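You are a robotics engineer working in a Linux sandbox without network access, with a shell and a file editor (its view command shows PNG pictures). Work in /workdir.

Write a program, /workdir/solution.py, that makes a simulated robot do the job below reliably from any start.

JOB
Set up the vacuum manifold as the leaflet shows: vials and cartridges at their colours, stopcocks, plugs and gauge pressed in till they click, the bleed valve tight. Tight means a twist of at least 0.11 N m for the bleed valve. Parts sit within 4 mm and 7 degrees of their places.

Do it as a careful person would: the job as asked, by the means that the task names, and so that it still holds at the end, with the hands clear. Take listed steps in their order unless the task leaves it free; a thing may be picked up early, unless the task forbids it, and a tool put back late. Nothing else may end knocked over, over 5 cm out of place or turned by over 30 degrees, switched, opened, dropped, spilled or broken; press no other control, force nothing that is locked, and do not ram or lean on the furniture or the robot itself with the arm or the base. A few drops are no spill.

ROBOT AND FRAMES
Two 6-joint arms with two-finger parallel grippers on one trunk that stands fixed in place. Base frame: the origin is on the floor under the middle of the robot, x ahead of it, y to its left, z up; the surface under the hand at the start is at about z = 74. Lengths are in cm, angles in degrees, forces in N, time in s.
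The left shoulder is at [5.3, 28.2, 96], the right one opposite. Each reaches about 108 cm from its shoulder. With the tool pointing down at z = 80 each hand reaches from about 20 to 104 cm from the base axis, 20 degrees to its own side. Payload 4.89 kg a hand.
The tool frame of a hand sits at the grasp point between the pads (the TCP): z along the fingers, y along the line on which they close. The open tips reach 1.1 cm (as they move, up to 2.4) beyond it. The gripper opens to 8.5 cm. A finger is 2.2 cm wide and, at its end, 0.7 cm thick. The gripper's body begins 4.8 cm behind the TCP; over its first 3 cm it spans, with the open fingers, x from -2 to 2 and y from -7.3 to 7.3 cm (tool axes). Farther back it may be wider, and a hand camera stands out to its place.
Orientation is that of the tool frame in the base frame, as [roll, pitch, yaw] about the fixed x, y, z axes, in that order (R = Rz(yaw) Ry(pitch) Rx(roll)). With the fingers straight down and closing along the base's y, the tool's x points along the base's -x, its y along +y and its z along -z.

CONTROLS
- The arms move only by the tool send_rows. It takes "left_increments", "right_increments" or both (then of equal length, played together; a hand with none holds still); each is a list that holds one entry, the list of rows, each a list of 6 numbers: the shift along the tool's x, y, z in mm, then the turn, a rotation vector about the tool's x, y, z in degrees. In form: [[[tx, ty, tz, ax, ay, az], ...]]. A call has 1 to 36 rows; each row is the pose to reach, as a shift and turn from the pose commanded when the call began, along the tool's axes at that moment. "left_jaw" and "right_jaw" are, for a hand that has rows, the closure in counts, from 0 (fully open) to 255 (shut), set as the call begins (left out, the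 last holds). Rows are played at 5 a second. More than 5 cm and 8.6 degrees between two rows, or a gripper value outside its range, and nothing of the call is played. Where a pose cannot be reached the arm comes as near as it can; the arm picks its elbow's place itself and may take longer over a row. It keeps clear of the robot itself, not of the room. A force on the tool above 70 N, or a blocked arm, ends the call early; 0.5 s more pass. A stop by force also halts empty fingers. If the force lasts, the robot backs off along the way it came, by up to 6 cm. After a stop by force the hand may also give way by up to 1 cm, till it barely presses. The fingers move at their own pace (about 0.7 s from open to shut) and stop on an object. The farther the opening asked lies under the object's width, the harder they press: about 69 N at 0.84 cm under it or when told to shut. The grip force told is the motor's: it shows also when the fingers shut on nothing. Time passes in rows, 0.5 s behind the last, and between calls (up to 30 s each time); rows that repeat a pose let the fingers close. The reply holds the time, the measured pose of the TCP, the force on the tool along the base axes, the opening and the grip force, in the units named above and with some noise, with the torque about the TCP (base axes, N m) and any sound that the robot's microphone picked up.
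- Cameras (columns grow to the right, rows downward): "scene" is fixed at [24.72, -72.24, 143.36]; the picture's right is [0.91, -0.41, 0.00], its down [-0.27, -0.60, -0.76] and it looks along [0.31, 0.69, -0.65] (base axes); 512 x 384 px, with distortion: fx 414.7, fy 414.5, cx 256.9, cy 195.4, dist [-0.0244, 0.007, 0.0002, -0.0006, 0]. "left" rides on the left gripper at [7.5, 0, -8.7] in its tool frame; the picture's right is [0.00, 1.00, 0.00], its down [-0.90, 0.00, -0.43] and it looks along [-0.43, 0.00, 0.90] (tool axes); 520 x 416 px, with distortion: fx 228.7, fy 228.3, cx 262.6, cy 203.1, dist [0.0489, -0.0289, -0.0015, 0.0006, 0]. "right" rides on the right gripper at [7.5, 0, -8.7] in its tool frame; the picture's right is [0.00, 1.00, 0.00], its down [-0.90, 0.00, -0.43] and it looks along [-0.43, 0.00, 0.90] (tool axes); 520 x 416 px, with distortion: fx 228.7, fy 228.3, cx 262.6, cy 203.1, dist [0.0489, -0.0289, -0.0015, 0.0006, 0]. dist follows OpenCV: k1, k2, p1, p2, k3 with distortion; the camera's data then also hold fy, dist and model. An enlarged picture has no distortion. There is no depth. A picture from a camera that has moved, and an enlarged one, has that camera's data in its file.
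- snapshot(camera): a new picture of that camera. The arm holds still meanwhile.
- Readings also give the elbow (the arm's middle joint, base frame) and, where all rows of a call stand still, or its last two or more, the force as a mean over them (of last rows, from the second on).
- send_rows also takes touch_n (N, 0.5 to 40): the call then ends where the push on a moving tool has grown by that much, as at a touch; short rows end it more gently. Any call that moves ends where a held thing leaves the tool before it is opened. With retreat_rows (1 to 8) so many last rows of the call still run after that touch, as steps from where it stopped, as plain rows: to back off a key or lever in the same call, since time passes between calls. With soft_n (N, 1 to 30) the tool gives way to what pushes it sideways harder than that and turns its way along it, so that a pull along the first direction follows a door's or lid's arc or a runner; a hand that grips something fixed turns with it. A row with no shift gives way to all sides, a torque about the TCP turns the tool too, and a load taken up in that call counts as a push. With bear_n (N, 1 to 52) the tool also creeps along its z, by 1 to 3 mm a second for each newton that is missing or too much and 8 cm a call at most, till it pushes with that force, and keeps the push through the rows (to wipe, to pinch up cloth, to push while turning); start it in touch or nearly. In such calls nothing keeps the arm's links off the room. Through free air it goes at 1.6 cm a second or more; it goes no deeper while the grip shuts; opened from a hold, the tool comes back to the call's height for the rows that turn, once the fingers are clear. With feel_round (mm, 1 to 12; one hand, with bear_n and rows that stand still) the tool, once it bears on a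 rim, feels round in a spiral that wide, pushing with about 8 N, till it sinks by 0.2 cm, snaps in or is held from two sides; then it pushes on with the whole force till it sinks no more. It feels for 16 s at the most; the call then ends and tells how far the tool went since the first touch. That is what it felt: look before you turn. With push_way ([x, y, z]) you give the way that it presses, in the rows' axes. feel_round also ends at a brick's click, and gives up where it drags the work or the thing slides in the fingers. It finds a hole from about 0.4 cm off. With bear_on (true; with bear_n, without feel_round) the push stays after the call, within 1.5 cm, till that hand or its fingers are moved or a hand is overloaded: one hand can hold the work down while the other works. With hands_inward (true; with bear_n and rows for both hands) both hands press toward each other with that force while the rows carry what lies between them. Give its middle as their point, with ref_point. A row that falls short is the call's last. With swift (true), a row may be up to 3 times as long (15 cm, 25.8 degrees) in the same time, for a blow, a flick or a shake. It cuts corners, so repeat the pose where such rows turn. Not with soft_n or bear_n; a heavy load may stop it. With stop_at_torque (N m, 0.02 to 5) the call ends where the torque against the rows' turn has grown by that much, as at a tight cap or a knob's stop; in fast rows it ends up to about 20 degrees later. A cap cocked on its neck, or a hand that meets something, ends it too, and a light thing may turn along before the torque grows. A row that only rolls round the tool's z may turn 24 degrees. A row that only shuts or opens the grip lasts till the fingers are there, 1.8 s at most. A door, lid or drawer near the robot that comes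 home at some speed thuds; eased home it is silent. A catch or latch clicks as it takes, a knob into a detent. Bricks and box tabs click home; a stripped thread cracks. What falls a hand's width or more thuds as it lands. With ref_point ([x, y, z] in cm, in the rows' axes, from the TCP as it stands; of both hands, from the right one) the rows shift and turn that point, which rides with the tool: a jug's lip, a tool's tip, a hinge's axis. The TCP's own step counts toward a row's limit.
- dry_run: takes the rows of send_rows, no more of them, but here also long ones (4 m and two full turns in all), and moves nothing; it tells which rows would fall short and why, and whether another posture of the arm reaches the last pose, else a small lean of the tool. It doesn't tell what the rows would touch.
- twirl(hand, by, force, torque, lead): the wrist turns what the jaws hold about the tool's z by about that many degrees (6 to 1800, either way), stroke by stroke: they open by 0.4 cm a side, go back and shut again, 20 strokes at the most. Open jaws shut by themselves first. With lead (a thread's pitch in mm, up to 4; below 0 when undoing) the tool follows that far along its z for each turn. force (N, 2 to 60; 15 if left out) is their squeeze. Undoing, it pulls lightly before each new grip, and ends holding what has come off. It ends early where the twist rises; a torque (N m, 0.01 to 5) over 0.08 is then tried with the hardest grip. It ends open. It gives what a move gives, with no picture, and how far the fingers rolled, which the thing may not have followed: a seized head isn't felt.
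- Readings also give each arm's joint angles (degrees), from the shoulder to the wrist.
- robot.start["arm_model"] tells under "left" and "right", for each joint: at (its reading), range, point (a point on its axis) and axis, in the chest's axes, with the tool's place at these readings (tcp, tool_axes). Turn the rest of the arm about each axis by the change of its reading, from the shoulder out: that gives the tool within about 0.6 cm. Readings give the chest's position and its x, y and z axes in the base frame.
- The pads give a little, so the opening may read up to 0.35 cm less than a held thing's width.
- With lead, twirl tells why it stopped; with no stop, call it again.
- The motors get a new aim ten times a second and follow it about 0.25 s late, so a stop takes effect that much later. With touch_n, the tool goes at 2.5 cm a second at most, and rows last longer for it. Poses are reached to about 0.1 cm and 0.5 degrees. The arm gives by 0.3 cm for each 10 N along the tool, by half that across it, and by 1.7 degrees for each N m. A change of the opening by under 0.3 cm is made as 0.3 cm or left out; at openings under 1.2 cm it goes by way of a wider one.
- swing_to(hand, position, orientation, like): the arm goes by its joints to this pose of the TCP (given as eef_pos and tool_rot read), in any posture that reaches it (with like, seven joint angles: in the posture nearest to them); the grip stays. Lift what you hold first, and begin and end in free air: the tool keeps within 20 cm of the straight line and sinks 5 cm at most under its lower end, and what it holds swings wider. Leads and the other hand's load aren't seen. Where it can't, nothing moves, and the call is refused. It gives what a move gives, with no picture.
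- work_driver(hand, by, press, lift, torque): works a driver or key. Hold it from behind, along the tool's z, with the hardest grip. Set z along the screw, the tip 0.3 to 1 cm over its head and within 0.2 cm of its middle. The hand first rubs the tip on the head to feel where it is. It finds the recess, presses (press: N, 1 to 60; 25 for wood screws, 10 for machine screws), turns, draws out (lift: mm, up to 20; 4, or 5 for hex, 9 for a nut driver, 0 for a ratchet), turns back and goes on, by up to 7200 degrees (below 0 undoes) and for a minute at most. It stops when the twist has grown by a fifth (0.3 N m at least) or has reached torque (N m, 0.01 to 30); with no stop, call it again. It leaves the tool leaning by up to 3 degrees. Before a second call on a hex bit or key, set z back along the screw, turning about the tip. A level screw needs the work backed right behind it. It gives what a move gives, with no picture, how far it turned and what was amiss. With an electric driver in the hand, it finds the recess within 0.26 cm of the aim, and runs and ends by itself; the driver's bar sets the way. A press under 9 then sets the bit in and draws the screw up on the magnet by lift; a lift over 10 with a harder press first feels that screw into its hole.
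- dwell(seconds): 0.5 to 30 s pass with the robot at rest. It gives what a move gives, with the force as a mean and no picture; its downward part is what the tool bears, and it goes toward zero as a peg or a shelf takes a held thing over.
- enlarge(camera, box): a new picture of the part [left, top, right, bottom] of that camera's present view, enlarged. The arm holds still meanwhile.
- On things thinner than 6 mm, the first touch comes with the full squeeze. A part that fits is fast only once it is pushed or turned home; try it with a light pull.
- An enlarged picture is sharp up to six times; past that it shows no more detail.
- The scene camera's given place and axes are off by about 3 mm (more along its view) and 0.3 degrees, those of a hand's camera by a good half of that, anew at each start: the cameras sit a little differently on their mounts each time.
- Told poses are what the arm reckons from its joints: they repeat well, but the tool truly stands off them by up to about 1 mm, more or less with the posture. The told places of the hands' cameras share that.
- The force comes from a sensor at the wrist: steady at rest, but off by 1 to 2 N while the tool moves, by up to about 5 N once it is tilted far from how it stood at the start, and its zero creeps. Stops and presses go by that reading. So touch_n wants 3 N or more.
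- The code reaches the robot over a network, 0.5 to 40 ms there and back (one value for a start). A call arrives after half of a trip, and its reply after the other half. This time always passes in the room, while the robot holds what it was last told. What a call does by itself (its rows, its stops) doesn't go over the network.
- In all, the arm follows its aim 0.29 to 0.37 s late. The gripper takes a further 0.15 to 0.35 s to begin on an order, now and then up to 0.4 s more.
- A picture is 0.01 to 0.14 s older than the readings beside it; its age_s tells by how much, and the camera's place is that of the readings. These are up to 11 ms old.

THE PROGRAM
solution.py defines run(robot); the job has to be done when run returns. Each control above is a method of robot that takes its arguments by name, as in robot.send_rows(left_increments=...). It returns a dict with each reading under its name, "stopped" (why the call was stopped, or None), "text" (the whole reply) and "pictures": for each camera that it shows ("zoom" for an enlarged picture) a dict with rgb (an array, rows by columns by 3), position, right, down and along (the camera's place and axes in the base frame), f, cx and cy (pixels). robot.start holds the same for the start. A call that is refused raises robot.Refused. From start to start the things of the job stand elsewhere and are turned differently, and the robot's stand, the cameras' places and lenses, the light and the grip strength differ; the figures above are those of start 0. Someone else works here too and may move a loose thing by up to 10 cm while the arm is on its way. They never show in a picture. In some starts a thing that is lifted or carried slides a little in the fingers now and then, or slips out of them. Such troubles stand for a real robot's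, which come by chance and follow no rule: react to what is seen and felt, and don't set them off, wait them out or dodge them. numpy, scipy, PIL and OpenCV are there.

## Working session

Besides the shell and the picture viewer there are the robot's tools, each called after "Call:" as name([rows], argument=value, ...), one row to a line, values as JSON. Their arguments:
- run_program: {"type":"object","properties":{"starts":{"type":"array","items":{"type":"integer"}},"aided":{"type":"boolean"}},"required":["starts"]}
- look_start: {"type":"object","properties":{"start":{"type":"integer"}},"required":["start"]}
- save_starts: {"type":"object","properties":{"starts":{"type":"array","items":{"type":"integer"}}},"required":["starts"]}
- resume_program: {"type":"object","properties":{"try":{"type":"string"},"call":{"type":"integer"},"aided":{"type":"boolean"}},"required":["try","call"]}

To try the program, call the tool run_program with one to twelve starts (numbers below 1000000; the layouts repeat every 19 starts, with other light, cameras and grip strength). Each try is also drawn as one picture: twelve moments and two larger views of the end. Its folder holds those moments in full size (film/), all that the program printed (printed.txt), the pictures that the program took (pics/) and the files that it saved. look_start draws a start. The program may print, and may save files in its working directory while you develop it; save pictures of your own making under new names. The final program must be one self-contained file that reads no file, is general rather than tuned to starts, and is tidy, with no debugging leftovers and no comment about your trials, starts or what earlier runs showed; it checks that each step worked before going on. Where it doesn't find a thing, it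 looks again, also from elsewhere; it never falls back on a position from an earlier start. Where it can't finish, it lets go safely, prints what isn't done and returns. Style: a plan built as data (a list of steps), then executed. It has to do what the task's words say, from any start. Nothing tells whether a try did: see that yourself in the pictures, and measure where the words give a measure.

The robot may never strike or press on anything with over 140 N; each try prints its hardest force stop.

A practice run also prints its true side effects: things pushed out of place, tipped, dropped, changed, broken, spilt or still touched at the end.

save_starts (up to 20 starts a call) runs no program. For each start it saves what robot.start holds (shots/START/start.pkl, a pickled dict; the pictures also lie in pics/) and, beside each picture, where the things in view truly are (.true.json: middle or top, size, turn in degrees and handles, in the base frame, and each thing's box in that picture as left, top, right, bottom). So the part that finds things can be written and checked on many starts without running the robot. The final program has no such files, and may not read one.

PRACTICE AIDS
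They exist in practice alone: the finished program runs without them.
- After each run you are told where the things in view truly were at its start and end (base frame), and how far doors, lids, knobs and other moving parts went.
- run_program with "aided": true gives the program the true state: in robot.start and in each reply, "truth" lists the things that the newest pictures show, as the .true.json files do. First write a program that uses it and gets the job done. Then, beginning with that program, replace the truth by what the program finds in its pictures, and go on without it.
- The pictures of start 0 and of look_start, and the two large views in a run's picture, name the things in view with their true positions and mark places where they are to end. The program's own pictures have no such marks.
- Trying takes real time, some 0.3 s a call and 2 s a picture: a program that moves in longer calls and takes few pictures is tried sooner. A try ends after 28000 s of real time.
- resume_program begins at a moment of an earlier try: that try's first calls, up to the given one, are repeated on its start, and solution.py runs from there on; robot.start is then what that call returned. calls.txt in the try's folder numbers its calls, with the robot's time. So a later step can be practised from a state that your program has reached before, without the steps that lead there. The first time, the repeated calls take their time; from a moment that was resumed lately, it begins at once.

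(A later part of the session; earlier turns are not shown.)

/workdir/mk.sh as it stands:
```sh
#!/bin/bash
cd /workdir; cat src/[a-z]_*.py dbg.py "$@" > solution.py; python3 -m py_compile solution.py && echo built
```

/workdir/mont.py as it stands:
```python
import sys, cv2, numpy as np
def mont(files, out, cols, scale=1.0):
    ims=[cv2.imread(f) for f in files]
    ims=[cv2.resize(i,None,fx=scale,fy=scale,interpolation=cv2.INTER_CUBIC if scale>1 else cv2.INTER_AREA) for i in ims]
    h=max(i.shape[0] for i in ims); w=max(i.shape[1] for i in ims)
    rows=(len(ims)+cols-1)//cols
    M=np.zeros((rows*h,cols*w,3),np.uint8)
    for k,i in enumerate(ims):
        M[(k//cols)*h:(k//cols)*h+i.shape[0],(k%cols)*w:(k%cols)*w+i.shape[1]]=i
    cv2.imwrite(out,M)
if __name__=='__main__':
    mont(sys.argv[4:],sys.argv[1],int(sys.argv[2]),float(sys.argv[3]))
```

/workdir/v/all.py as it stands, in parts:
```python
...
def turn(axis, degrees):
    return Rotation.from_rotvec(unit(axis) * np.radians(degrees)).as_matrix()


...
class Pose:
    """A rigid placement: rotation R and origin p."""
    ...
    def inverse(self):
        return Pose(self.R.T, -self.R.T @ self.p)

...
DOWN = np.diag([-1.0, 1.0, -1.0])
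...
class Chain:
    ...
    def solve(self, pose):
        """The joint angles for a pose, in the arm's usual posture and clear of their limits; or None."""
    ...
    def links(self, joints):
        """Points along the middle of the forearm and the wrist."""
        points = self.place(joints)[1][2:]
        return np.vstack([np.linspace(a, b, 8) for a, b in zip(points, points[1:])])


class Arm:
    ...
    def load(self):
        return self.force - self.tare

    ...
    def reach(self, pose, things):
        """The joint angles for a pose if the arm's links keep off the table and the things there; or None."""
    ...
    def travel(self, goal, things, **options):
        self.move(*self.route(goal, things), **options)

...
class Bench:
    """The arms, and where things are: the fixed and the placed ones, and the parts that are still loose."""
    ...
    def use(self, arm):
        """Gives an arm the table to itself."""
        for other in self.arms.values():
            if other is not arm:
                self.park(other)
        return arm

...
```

View /workdir/v/a.png

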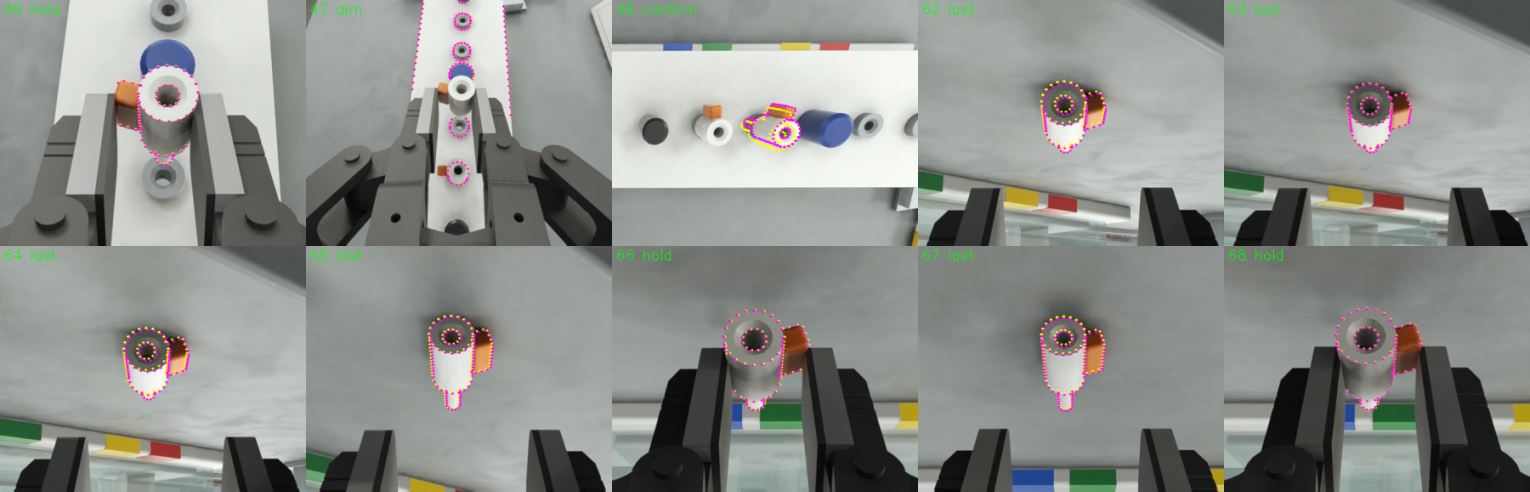

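```bash
cd /workdir && sed -n '118,142p;166,173p;236,275p' runs/014_start12/printed.txt | cut -c1-175; cat > nt.py <<'E'
import pickle
def notes(d):
    out=[]
    with open(d+'/notes.pkl','rb') as f:
        while True:
            try: out.append(pickle.load(f))
            except EOFError: return out
E
python3 - <<'E'
from nt import *
import numpy as np
last=None
for n in notes('/workdir/runs/014_start14'):
    for t in n['truth']:
        if 'stopcock' in t['name'] and np.hypot(t['centre'][0]-55,t['centre'][1]-1)<.6 and t['yaw']!=last: last=t['yaw']; print(n['n'],n['tag'],n['a'][0],t['yaw'])
E
```

```text
 [27] confirm red vial m0.64 tip shift [0.05 0.01 0.17] turn [ 0.1  0.2 -0. ] err [ 0.    0.   -0.04] tilt 0/0
     off [-0.05  0.01 -0.17] tilt 0.2 yaw 0.0
Step: lid
  > right lid [ 55.76 -10.05  76.19] tilt 0 -> SEAT c0.0 slant 0 handtilt 0>0 ex1
 [28] last lid m0.82 tip shift [-0.03  0.01 -0.  ] turn [-0.   0.2 -0. ] err [-0.01 -0.04 -0.01] tilt 0/0
    grip tcp [ 55.83 -10.02  78.63] L [ 0.  -0.2  2.1] gap 1.75/64
   t660 r [60.48 -7.83 90.26] F [ 0.1 -0.2  1. ] gap 0.00/46N | heard: thud / stopped in row 5 (right hand): the held thing left the tool; the commanded pose is now the measur
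  the lid slipped out of the fingers
!! RECOVER 1
  > right lid [55.74 -9.45 76.17] tilt 0 -> SEAT c0.0 slant 0 handtilt 0>0 ex1
 [29] last lid m0.83 tip shift [-0.04 -0.   -0.02] turn [ 0.1  0.2 -0.1] err [-0.02 -0.04 -0.02] tilt 0/0
    grip tcp [55.78 -9.46 78.73] L [0.3 0.6 2. ] gap 1.75/64
 [30] slid? lid m0.27 tip shift [-0.72  0.02  0.87] turn [-0.2 -4.9 -2.4] err [ 0.38  0.09 -0.87] tilt 5/0
 [31] hold lid m0.42 tip shift [ 0.05 -0.   -0.01] turn [ 0.1 -0.8  1.1] err [-0.13 -0.03  0.02] tilt 0/0
   t716 r [70.42 -2.55 88.48] F [ 0.2 -0.1 -1.6] gap 1.75/64N | stopped in row 17 (right hand): TOUCH
    touch 0.47 tip [70.3  -2.61 83.8 ] L [ 0.2  0.1 -0.2] gap 1.75/64
    press 3 tip [70.26 -2.56 83.36] L [-2.5 -0.6  5.8] gap 1.75/63
    relax tip [70.23 -2.55 83.36] L [-0.6 -0.1  1.6] gap 1.75/63
 [32] confirm lid m0.79 tip shift [0.06 0.   0.  ] turn [ 0.1 -0.1 -0.4] err [-0.03 -0.04  0.08] tilt 0/0
     off [-0.06  0.   -0.  ] tilt 0.3 yaw 0.4
Step: right plug
  > right plug [ 54.61 -36.75  76.45] tilt 0 -> SEAT c0.0 slant 0 handtilt 0>0 ex1
 [33] last plug m0.80 tip shift [-0.    0.01 -0.01] turn [ 0.   0.1 -0. ] err [ 0.02 -0.04  0.06] tilt 0/0
    grip tcp [ 54.7  -36.73  79.3 ] L [0. 0. 2.] gap 1.37/64
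 [34] hold plug m0.93 tip shift [-0.01  0.    0.01] turn [-0.   0.1 -0. ] err [0.02 0.02 0.07] tilt 0/0
Step: stopcock at blue
  > right stopcock [ 62.13 -41.83  74.53] tilt 90 -> SEAT c0.8 slant 54 handtilt 36>54 ex1
 [41] last stopcock m0.07 tip shift [-0.04 -0.01 -0.02] turn [ 0. -0. -0.] 
  the stopcock is no longer where it was
!! RECOVER 2
  > right stopcock [ 61.43 -51.18  74.61] tilt 90 -> SEAT c0.8 slant 54 handtilt 36>54 ex1
 [42] last stopcock m0.90 tip shift [0.02 0.04 0.  ] turn [-0.1  0.   0.2] err [-0.05  0.05 -0.  ] tilt 90/90 yaw 47/136
    grip tcp [ 60.03 -49.71  76.76] L [ 2.2 -1.  -0.7] gap 1.94/64
Step: stopcock at red
   plan 45s
  > right stopcock [ 67.89 -22.64  74.94] tilt 90 -> REST [ 58.66 -19.34  74.65] c2.3 slant 90 handtilt 0>0 ex1
 [62] last stopcock m0.88 tip shift [-0.01 -0.06 -0.01] turn [ 0.1  0.  -0.2] err [-0.04 -0.04  0.05] tilt 90/90 yaw 76/166
    grip tcp [ 67.77 -23.57  76.3 ] L [-2.1 -1.2  3. ] gap 4.67/62
   t1321 r [ 60.43 -21.34  87.31] F [ 0.2 -0.5  0.2] gap 3.00/2N | heard: thud / stopped in row 17 (right hand): the held thing left the tool; the commanded pose is now the me
  the stopcock slipped out of the fingers
!! RECOVER 3
  > right stopcock [ 60.51 -25.57  74.58] tilt 90 -> REST [ 58.66 -19.34  74.64] c1.4 slant 78 handtilt 12>12 ex1
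 [63] last stopcock m0.94 tip shift [-0.03  0.   -0.02] turn [ 0.  -0.  -0.1] err [ 0.04  0.03 -0.01] tilt 90/90 yaw 85/-5
    grip tcp [ 61.41 -25.6   76.68] L [-2.3 -2.   3.3] gap 1.94/64
   t1370 r [ 57.25 -22.13  82.51] F [-0.4  0.1  0.4] gap 0.00/52N | stopped in row 23 (right hand): the held thing left the tool; the commanded pose is now the measured one
  the stopcock slipped out of the fingers
!! RECOVER 4
   plan 9s
  > right stopcock [ 53.6  -17.96  74.56] tilt 90 -> REST [ 59.35 -21.    74.64] c1.2 slant 110 handtilt 20>20 ex1
 [64] last stopcock m0.90 tip shift [-0.01 -0.01 -0.02] turn [ 0.1  0.  -0.1] err [-0.01  0.06 -0.03] tilt 90/90 yaw -125/-35
    grip tcp [ 54.62 -18.7   76.73] L [-1.5  0.4  2.5] gap 1.94/63
 [65] hold stopcock m0.82 tip shift [-0.   -0.01  0.02] turn [0.3 0.3 0.1] err [-0.01 -0.01  0.05] tilt 90/90 yaw 90/179
   t1438 r [ 55.73 -20.69  76.75] F [ 0.5 -1.8  1. ] gap 1.94/64N | stopped in row 15 (right hand): TOUCH
    touch 0.03 tip [ 59.36 -21.    74.67] L [0.7 0.1 0.3] gap 1.94/64
    press 1 tip [ 59.37 -21.    74.66] L [-0.6  0.3  5.8] gap 1.94/64
    relax tip [ 59.36 -21.04  74.67] L [0.1 0.2 0.1] gap 1.94/64
  > right stopcock [ 56.93 -20.75  74.63] tilt 90 -> SEAT c1.5 slant 42 handtilt 48>42 ex1
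   t1465 r [75.63 12.83 97.66] F [-0.2 -0.7 -0.1] gap 3.15/0N | right hand out of reach, approached as far as the arm can: row 2 (row 2: joint 3 at its end (1 is at the should
 [66] last stopcock m0.87 tip shift [0.04 0.01 0.02] turn [-0.1  0.1  0.2] err [-0.08 -0.04 -0.01] tilt 90/90 yaw 90/-180
    grip tcp [ 54.29 -20.73  76.58] L [-0.6  4.1 -1.7] gap 1.94/64
 [67] slid? stopcock m0.39 tip shift [0.93 0.02 0.28] turn [-2.9  4.5  3. ] err [-0.03  0.24  0.85] tilt 5/5 yaw 10/34
 [68] hold stopcock m0.36 tip shift [ 0.02 -0.    0.03] turn [-0.   0.7  0. ] err [-0.08 -0.43  0.44] tilt 0/5 yaw 15/34
 [69] aim lid m0.73 tip shift [0.03 0.06 0.03] turn [ 0.  -0.  -0.1] err [0.01 0.06 0.08] tilt 0/0
  the stopcock has slid too far in the fingers
!! RECOVER 5
 [70] slid? stopcock m0.53 tip shift [-1.2  -0.01  0.48] turn [ 0.2 -8.  -0.2] err [ 0.86 -0.07  0.7 ] tilt 97/90 yaw 88/176
 [71] hold stopcock m0.47 tip shift [-0.04  0.01  0.06] turn [ 0.   0.7 -0. ] err [-0.33 -0.06  0.47] tilt 89/90 yaw 90/176
   t1501 r [ 54.15 -20.72  77.29] F [-0.8  2.7 -0.5] gap 1.29/63N | stopped in row 20 (right hand): TOUCH
  > right stopcock [ 57.16 -20.64  74.62] tilt 90 -> SEAT c1.6 slant 42 handtilt 48>42 ex1
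   t1529 r [75.48 12.77 98.3 ] F [-0.5 -0.8 -0.1] gap 3.23/0N | right hand out of reach, approached as far as the arm can: row 2 (row 2: joint 3 at its end (1 is at the should
 [72] last stopcock m0.89 tip shift [0.04 0.03 0.02] turn [-0.   0.1  0.2] err [-0.05 -0.01 -0.02] tilt 90/90 yaw 82/172
    grip tcp [ 54.55 -20.28  76.59] L [0.3 0.7 0.6] gap 1.94/63
 [73] hold stopcock m0.74 tip shift [ 0.   -0.01  0.03] turn [ 0.5  0.7 -0.6] err [-0.    0.02  0.1 ] tilt 1/1 yaw 16/14
40 hold stopcock -89.0
48 confirm stopcock -84.0
```

```bash
cd /workdir && python3 mont.py v/a.png 5 0.85 runs/014_start12/n06{3,4,5,6,8}.png runs/014_start12/n0{80,85,92}.png runs/014_start0/n077.png runs/014_start14/n086.png
```

```text
(no output)
```

View /workdir/v/a.png

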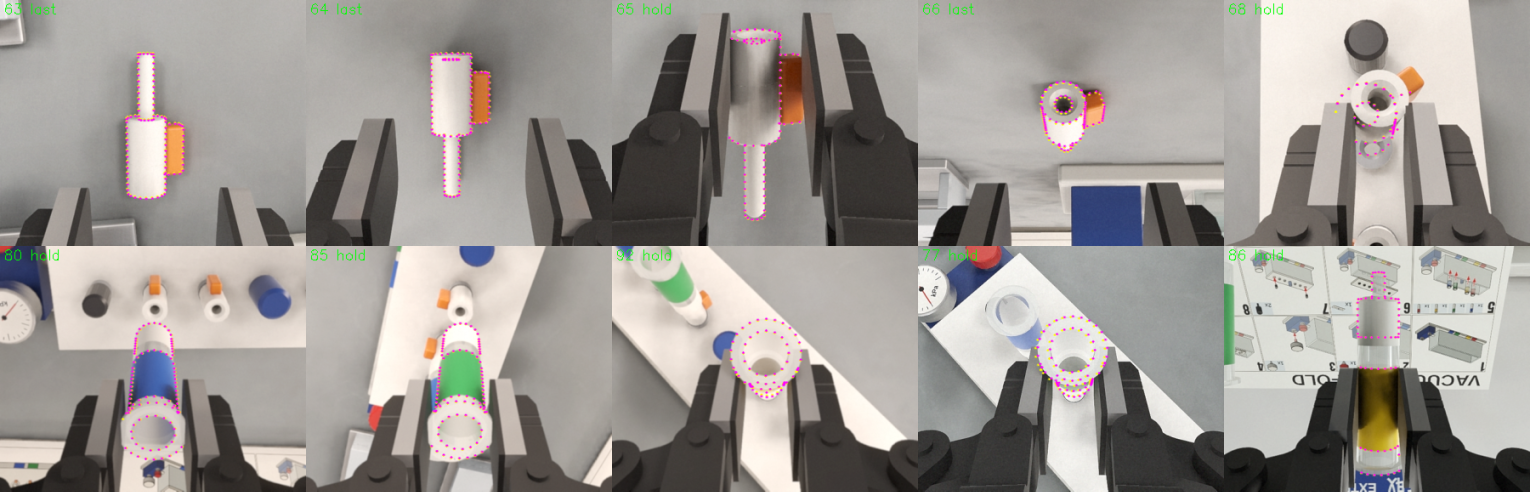

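```bash
cd /workdir && cat > x3.py <<'E'

def run(robot):
    bench=Bench(robot); arm=bench.arms['right']; rng=np.random.default_rng(1)
    bench.use(arm).travel(Pose(DOWN,(56,-15,98)),())
    data=[]
    while len(data)<700:
        P=Pose(turn(Z,rng.uniform(-180,180))@turn(Y,rng.uniform(-20,90))@DOWN,(rng.uniform(30,58),rng.uniform(-45,25),rng.choice([76.5,76.5,80,90])))
        if arm.reach(P,()) is None: continue
        L=arm.chain.links(arm.chain.solve(P))
        if L[:,0].min()>30 and rng.random()<.8: continue
        s=arm.pose.inverse()@P
        r=robot.dry_run(right_increments=[[np.r_[10*s.p,Rotation.from_matrix(s.R).as_rotvec(degrees=True)].tolist()]])
        data.append((P.R,P.p,r['text']))
        if len(data)<3: print({k:v for k,v in r.items()})
    pickle.dump(data,open('dry.pkl','wb'))
E
./mk.sh x3.py
```

```text
built
```

Call:
run_program(starts=[14], aided=true)

```text
start 14: the program ran to its end; ended at 9 s after 702 calls; force stops 0; side effects: none; picture: runs/015_start14/film.png
truly, at the start (base frame, cm): vial carrier middle [39.0, 36.1, 78.3], turned -89.0 degrees; manifold lid middle [41.8, 7.4, 76.2], turned 69.0 degrees; red-banded vial middle [48.8, 34.2, 78.2], turned -93.0 degrees; red-banded cartridge middle [65.8, 37.0, 74.9], turned 101.0 degrees; yellow-banded vial middle [49.4, 43.0, 78.2], turned -93.0 degrees; yellow-banded cartridge middle [67.2, 28.6, 74.9], turned 99.0 degrees; green-banded vial middle [48.6, 29.8, 78.2], turned -93.0 degrees; green-banded cartridge middle [56.1, 50.1, 77.7], turned 31.0 degrees; blue-banded vial middle [49.1, 38.6, 78.2], turned -93.0 degrees; blue-banded cartridge middle [70.8, 33.2, 77.7], turned 103.0 degrees; luer stopcock middle [58.4, -16.3, 74.6], turned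 -8.0 degrees; luer stopcock middle [56.1, -24.6, 74.6], turned -2.0 degrees; luer stopcock middle [46.6, -28.7, 74.6], turned 102.0 degrees; luer stopcock middle [35.9, -36.9, 74.6], turned 56.0 degrees; blanking plug middle [42.9, -13.9, 74.7], turned 64.0 degrees; blanking plug middle [38.6, -25.0, 76.4], turned -88.0 degrees
truly, at the end (base frame, cm): vial carrier middle [39.0, 36.1, 78.3], turned -89.0 degrees; manifold lid middle [41.8, 7.4, 76.2], turned 69.0 degrees; red-banded vial middle [48.8, 34.2, 78.2], turned -93.0 degrees; red-banded cartridge middle [65.8, 37.0, 74.9], turned 101.0 degrees; yellow-banded vial middle [49.4, 43.0, 78.2], turned -93.0 degrees; yellow-banded cartridge middle [67.2, 28.6, 74.9], turned 99.0 degrees; green-banded vial middle [48.6, 29.8, 78.2], turned -93.0 degrees; green-banded cartridge middle [56.1, 50.1, 77.7], turned 31.0 degrees; blue-banded vial middle [49.1, 38.6, 78.2], turned -93.0 degrees; blue-banded cartridge middle [70.8, 33.2, 77.7], turned 103.0 degrees; luer stopcock middle [58.4, -16.3, 74.6], turned -8.0 degrees; luer stopcock middle [56.1, -24.6, 74.6], turned -2.0 degrees; luer stopcock middle [46.6, -28.7, 74.6], turned 102.0 degrees; luer stopcock middle [35.9, -36.9, 74.6], turned 56.0 degrees; blanking plug middle [42.9, -13.9, 74.7], turned 64.0 degrees; blanking plug middle [38.6, -25.0, 76.4], turned -88.0 degrees
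oot_top_z': [74.0, 75.4]}, {'name': 'blanking plug', 'centre': [38.6, -25.0, 76.4], 'size': [1.4, 1.4, 3.2], 'yaw': -88.0, 'tilt': 0, 'foot_top_z': [74.8, 78.0]}], 'pictures': {}}
{'stopped': None, 'text': 'every row is in reach', 'every row is in reach': '', 'truth': [{'name': 'vial carrier', 'centre': [39.0, 36.1, 78.3], 'size': [22.9, 5.7, 8.6], 'yaw': -89.0, 'tilt': 0, 'foot_top_z': [74.0, 82.6]}, {'name': 'manifold lid', 'centre': [41.8, 7.4, 76.2], 'size': [25.0, 7.8, 4.3], 'yaw': 69.0, 'tilt': 0, 'foot_top_z': [74.0, 78.3]}, {'name': 'red-banded vial', 'centre': [48.8, 34.2, 78.2], 'size': [1.8, 1.8, 7.4], 'yaw': -93.0, 'tilt': 0, 'foot_top_z': [74.5, 81.9]}, {'name': 'red-banded cartridge', 'centre': [65.8, 37.0, 74.9], 'size': [2.0, 2.0, 7.3], 'yaw': 101.0, 'tilt': 88, 'foot_top_z': [73.5, 76.2]}, {'name': 'yellow-banded vial', 'centre': [49.4, 43.0, 78.2], 'size': [1.8, 1.8, 7.4], 'yaw': -93.0, 'tilt': 0, 'foot_top_z': [74.5, 81.9]}, {'name': 'yellow-banded cartridge', 'centre': [67.2, 28.6, 74.9], 'size': [2.0, 2.0, 7.3], 'yaw': 99.0, 'tilt': 88, 'foot_top_z': [73.5, 76.2]}, {'name': 'green-banded vial', 'centre': [48.6, 29.8, 78.2], 'size': [1.8, 1.8, 7.4], 'yaw': -93.0, 'tilt': 0, 'foot_top_z': [74.5, 81.9]}, {'name': 'green-banded cartridge', 'centre': [56.1, 50.1, 77.7], 'size': [2.0, 2.0, 7.3], 'yaw': 31.0, 'tilt': 0, 'foot_top_z': [74.0, 81.3]}, {'name': 'blue-banded vial', 'centre': [49.1, 38.6, 78.2], 'size': [1.8, 1.8, 7.4], 'yaw': -93.0, 'tilt': 0, 'foot_top_z': [74.5, 81.9]}, {'name': 'blue-banded cartridge', 'centre': [70.8, 33.2, 77.7], 'size': [2.0, 2.0, 7.3], 'yaw': 103.0, 'tilt': 0, 'foot_top_z': [74.0, 81.3]}, {'name': 'luer stopcock', 'centre': [58.4, -16.3, 74.6], 'size': [1.3, 1.9, 4.7], 'yaw': -8.0, 'tilt': 90, 'foot_top_z': [73.7, 75.5]},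 {'name': 'luer stopcock', 'centre': [56.1, -24.6, 74.6], 'size': [1.3, 1.9, 4.7], 'yaw': -2.0, 'tilt': 90, 'foot_top_z': [73.7, 75.5]}, {'name': 'luer stopcock', 'centre': [46.6, -28.7, 74.6], 'size': [1.3, 1.9, 4.7], 'yaw': 102.0, 'tilt': 90, 'foot_top_z': [73.7, 75.5]}, {'name': 'luer stopcock', 'centre': [35.9, -36.9, 74.6], 'size': [1.3, 1.9, 4.7], 'yaw': 56.0, 'tilt': 90, 'foot_top_z': [73.7, 75.5]}, {'name': 'blanking plug', 'centre': [42.9, -13.9, 74.7], 'size': [1.4, 1.4, 3.2], 'yaw': 64.0, 'tilt': 90, 'foot_top_z': [74.0, 75.4]}, {'name': 'blanking plug', 'centre': [38.6, -25.0, 76.4], 'size': [1.4, 1.4, 3.2], 'yaw': -88.0, 'tilt': 0, 'foot_top_z': [74.8, 78.0]}], 'pictures': {}}
```

```bash
cd /workdir && ls && wc -l src/*.py dbg.py && cat mk.sh
```

```text
__pycache__
dbg.py
dev.py
dv.py
exp.py
explib.py
mk.sh
mont.py
nt.py
ortho.py
pics
runs
shots
solution.py
src
src_ctx3
src_ctx4
start0
sv
t_big.py
t_big2.py
t_cal.py
t_cal2.py
t_dim.py
t_dim2.py
t_dis.py
t_dis2.py
t_dis3.py
t_dis4.py
t_fing.py
t_fp.py
t_g.py
t_leaf.py
t_mount.py
t_plan.py
t_rim.py
t_small.py
t_tank.py
t_why.py
tr.py
tri.py
tune.py
v
x1.py
x2.py
x3.py
xlib.py
  358 src/a_shapes.py
  175 src/b_vision.py
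  247 src/c_search.py
  258 src/d_arm.py
  193 src/e_bench.py
  163 src/f_grasp.py
  112 src/g_moves.py
  256 src/h_skills.py
  188 src/i_plan.py
   58 dbg.py
 2008 total
#!/bin/bash
cd /workdir; cat src/[a-z]_*.py dbg.py "$@" > solution.py; python3 -m py_compile solution.py && echo built
```

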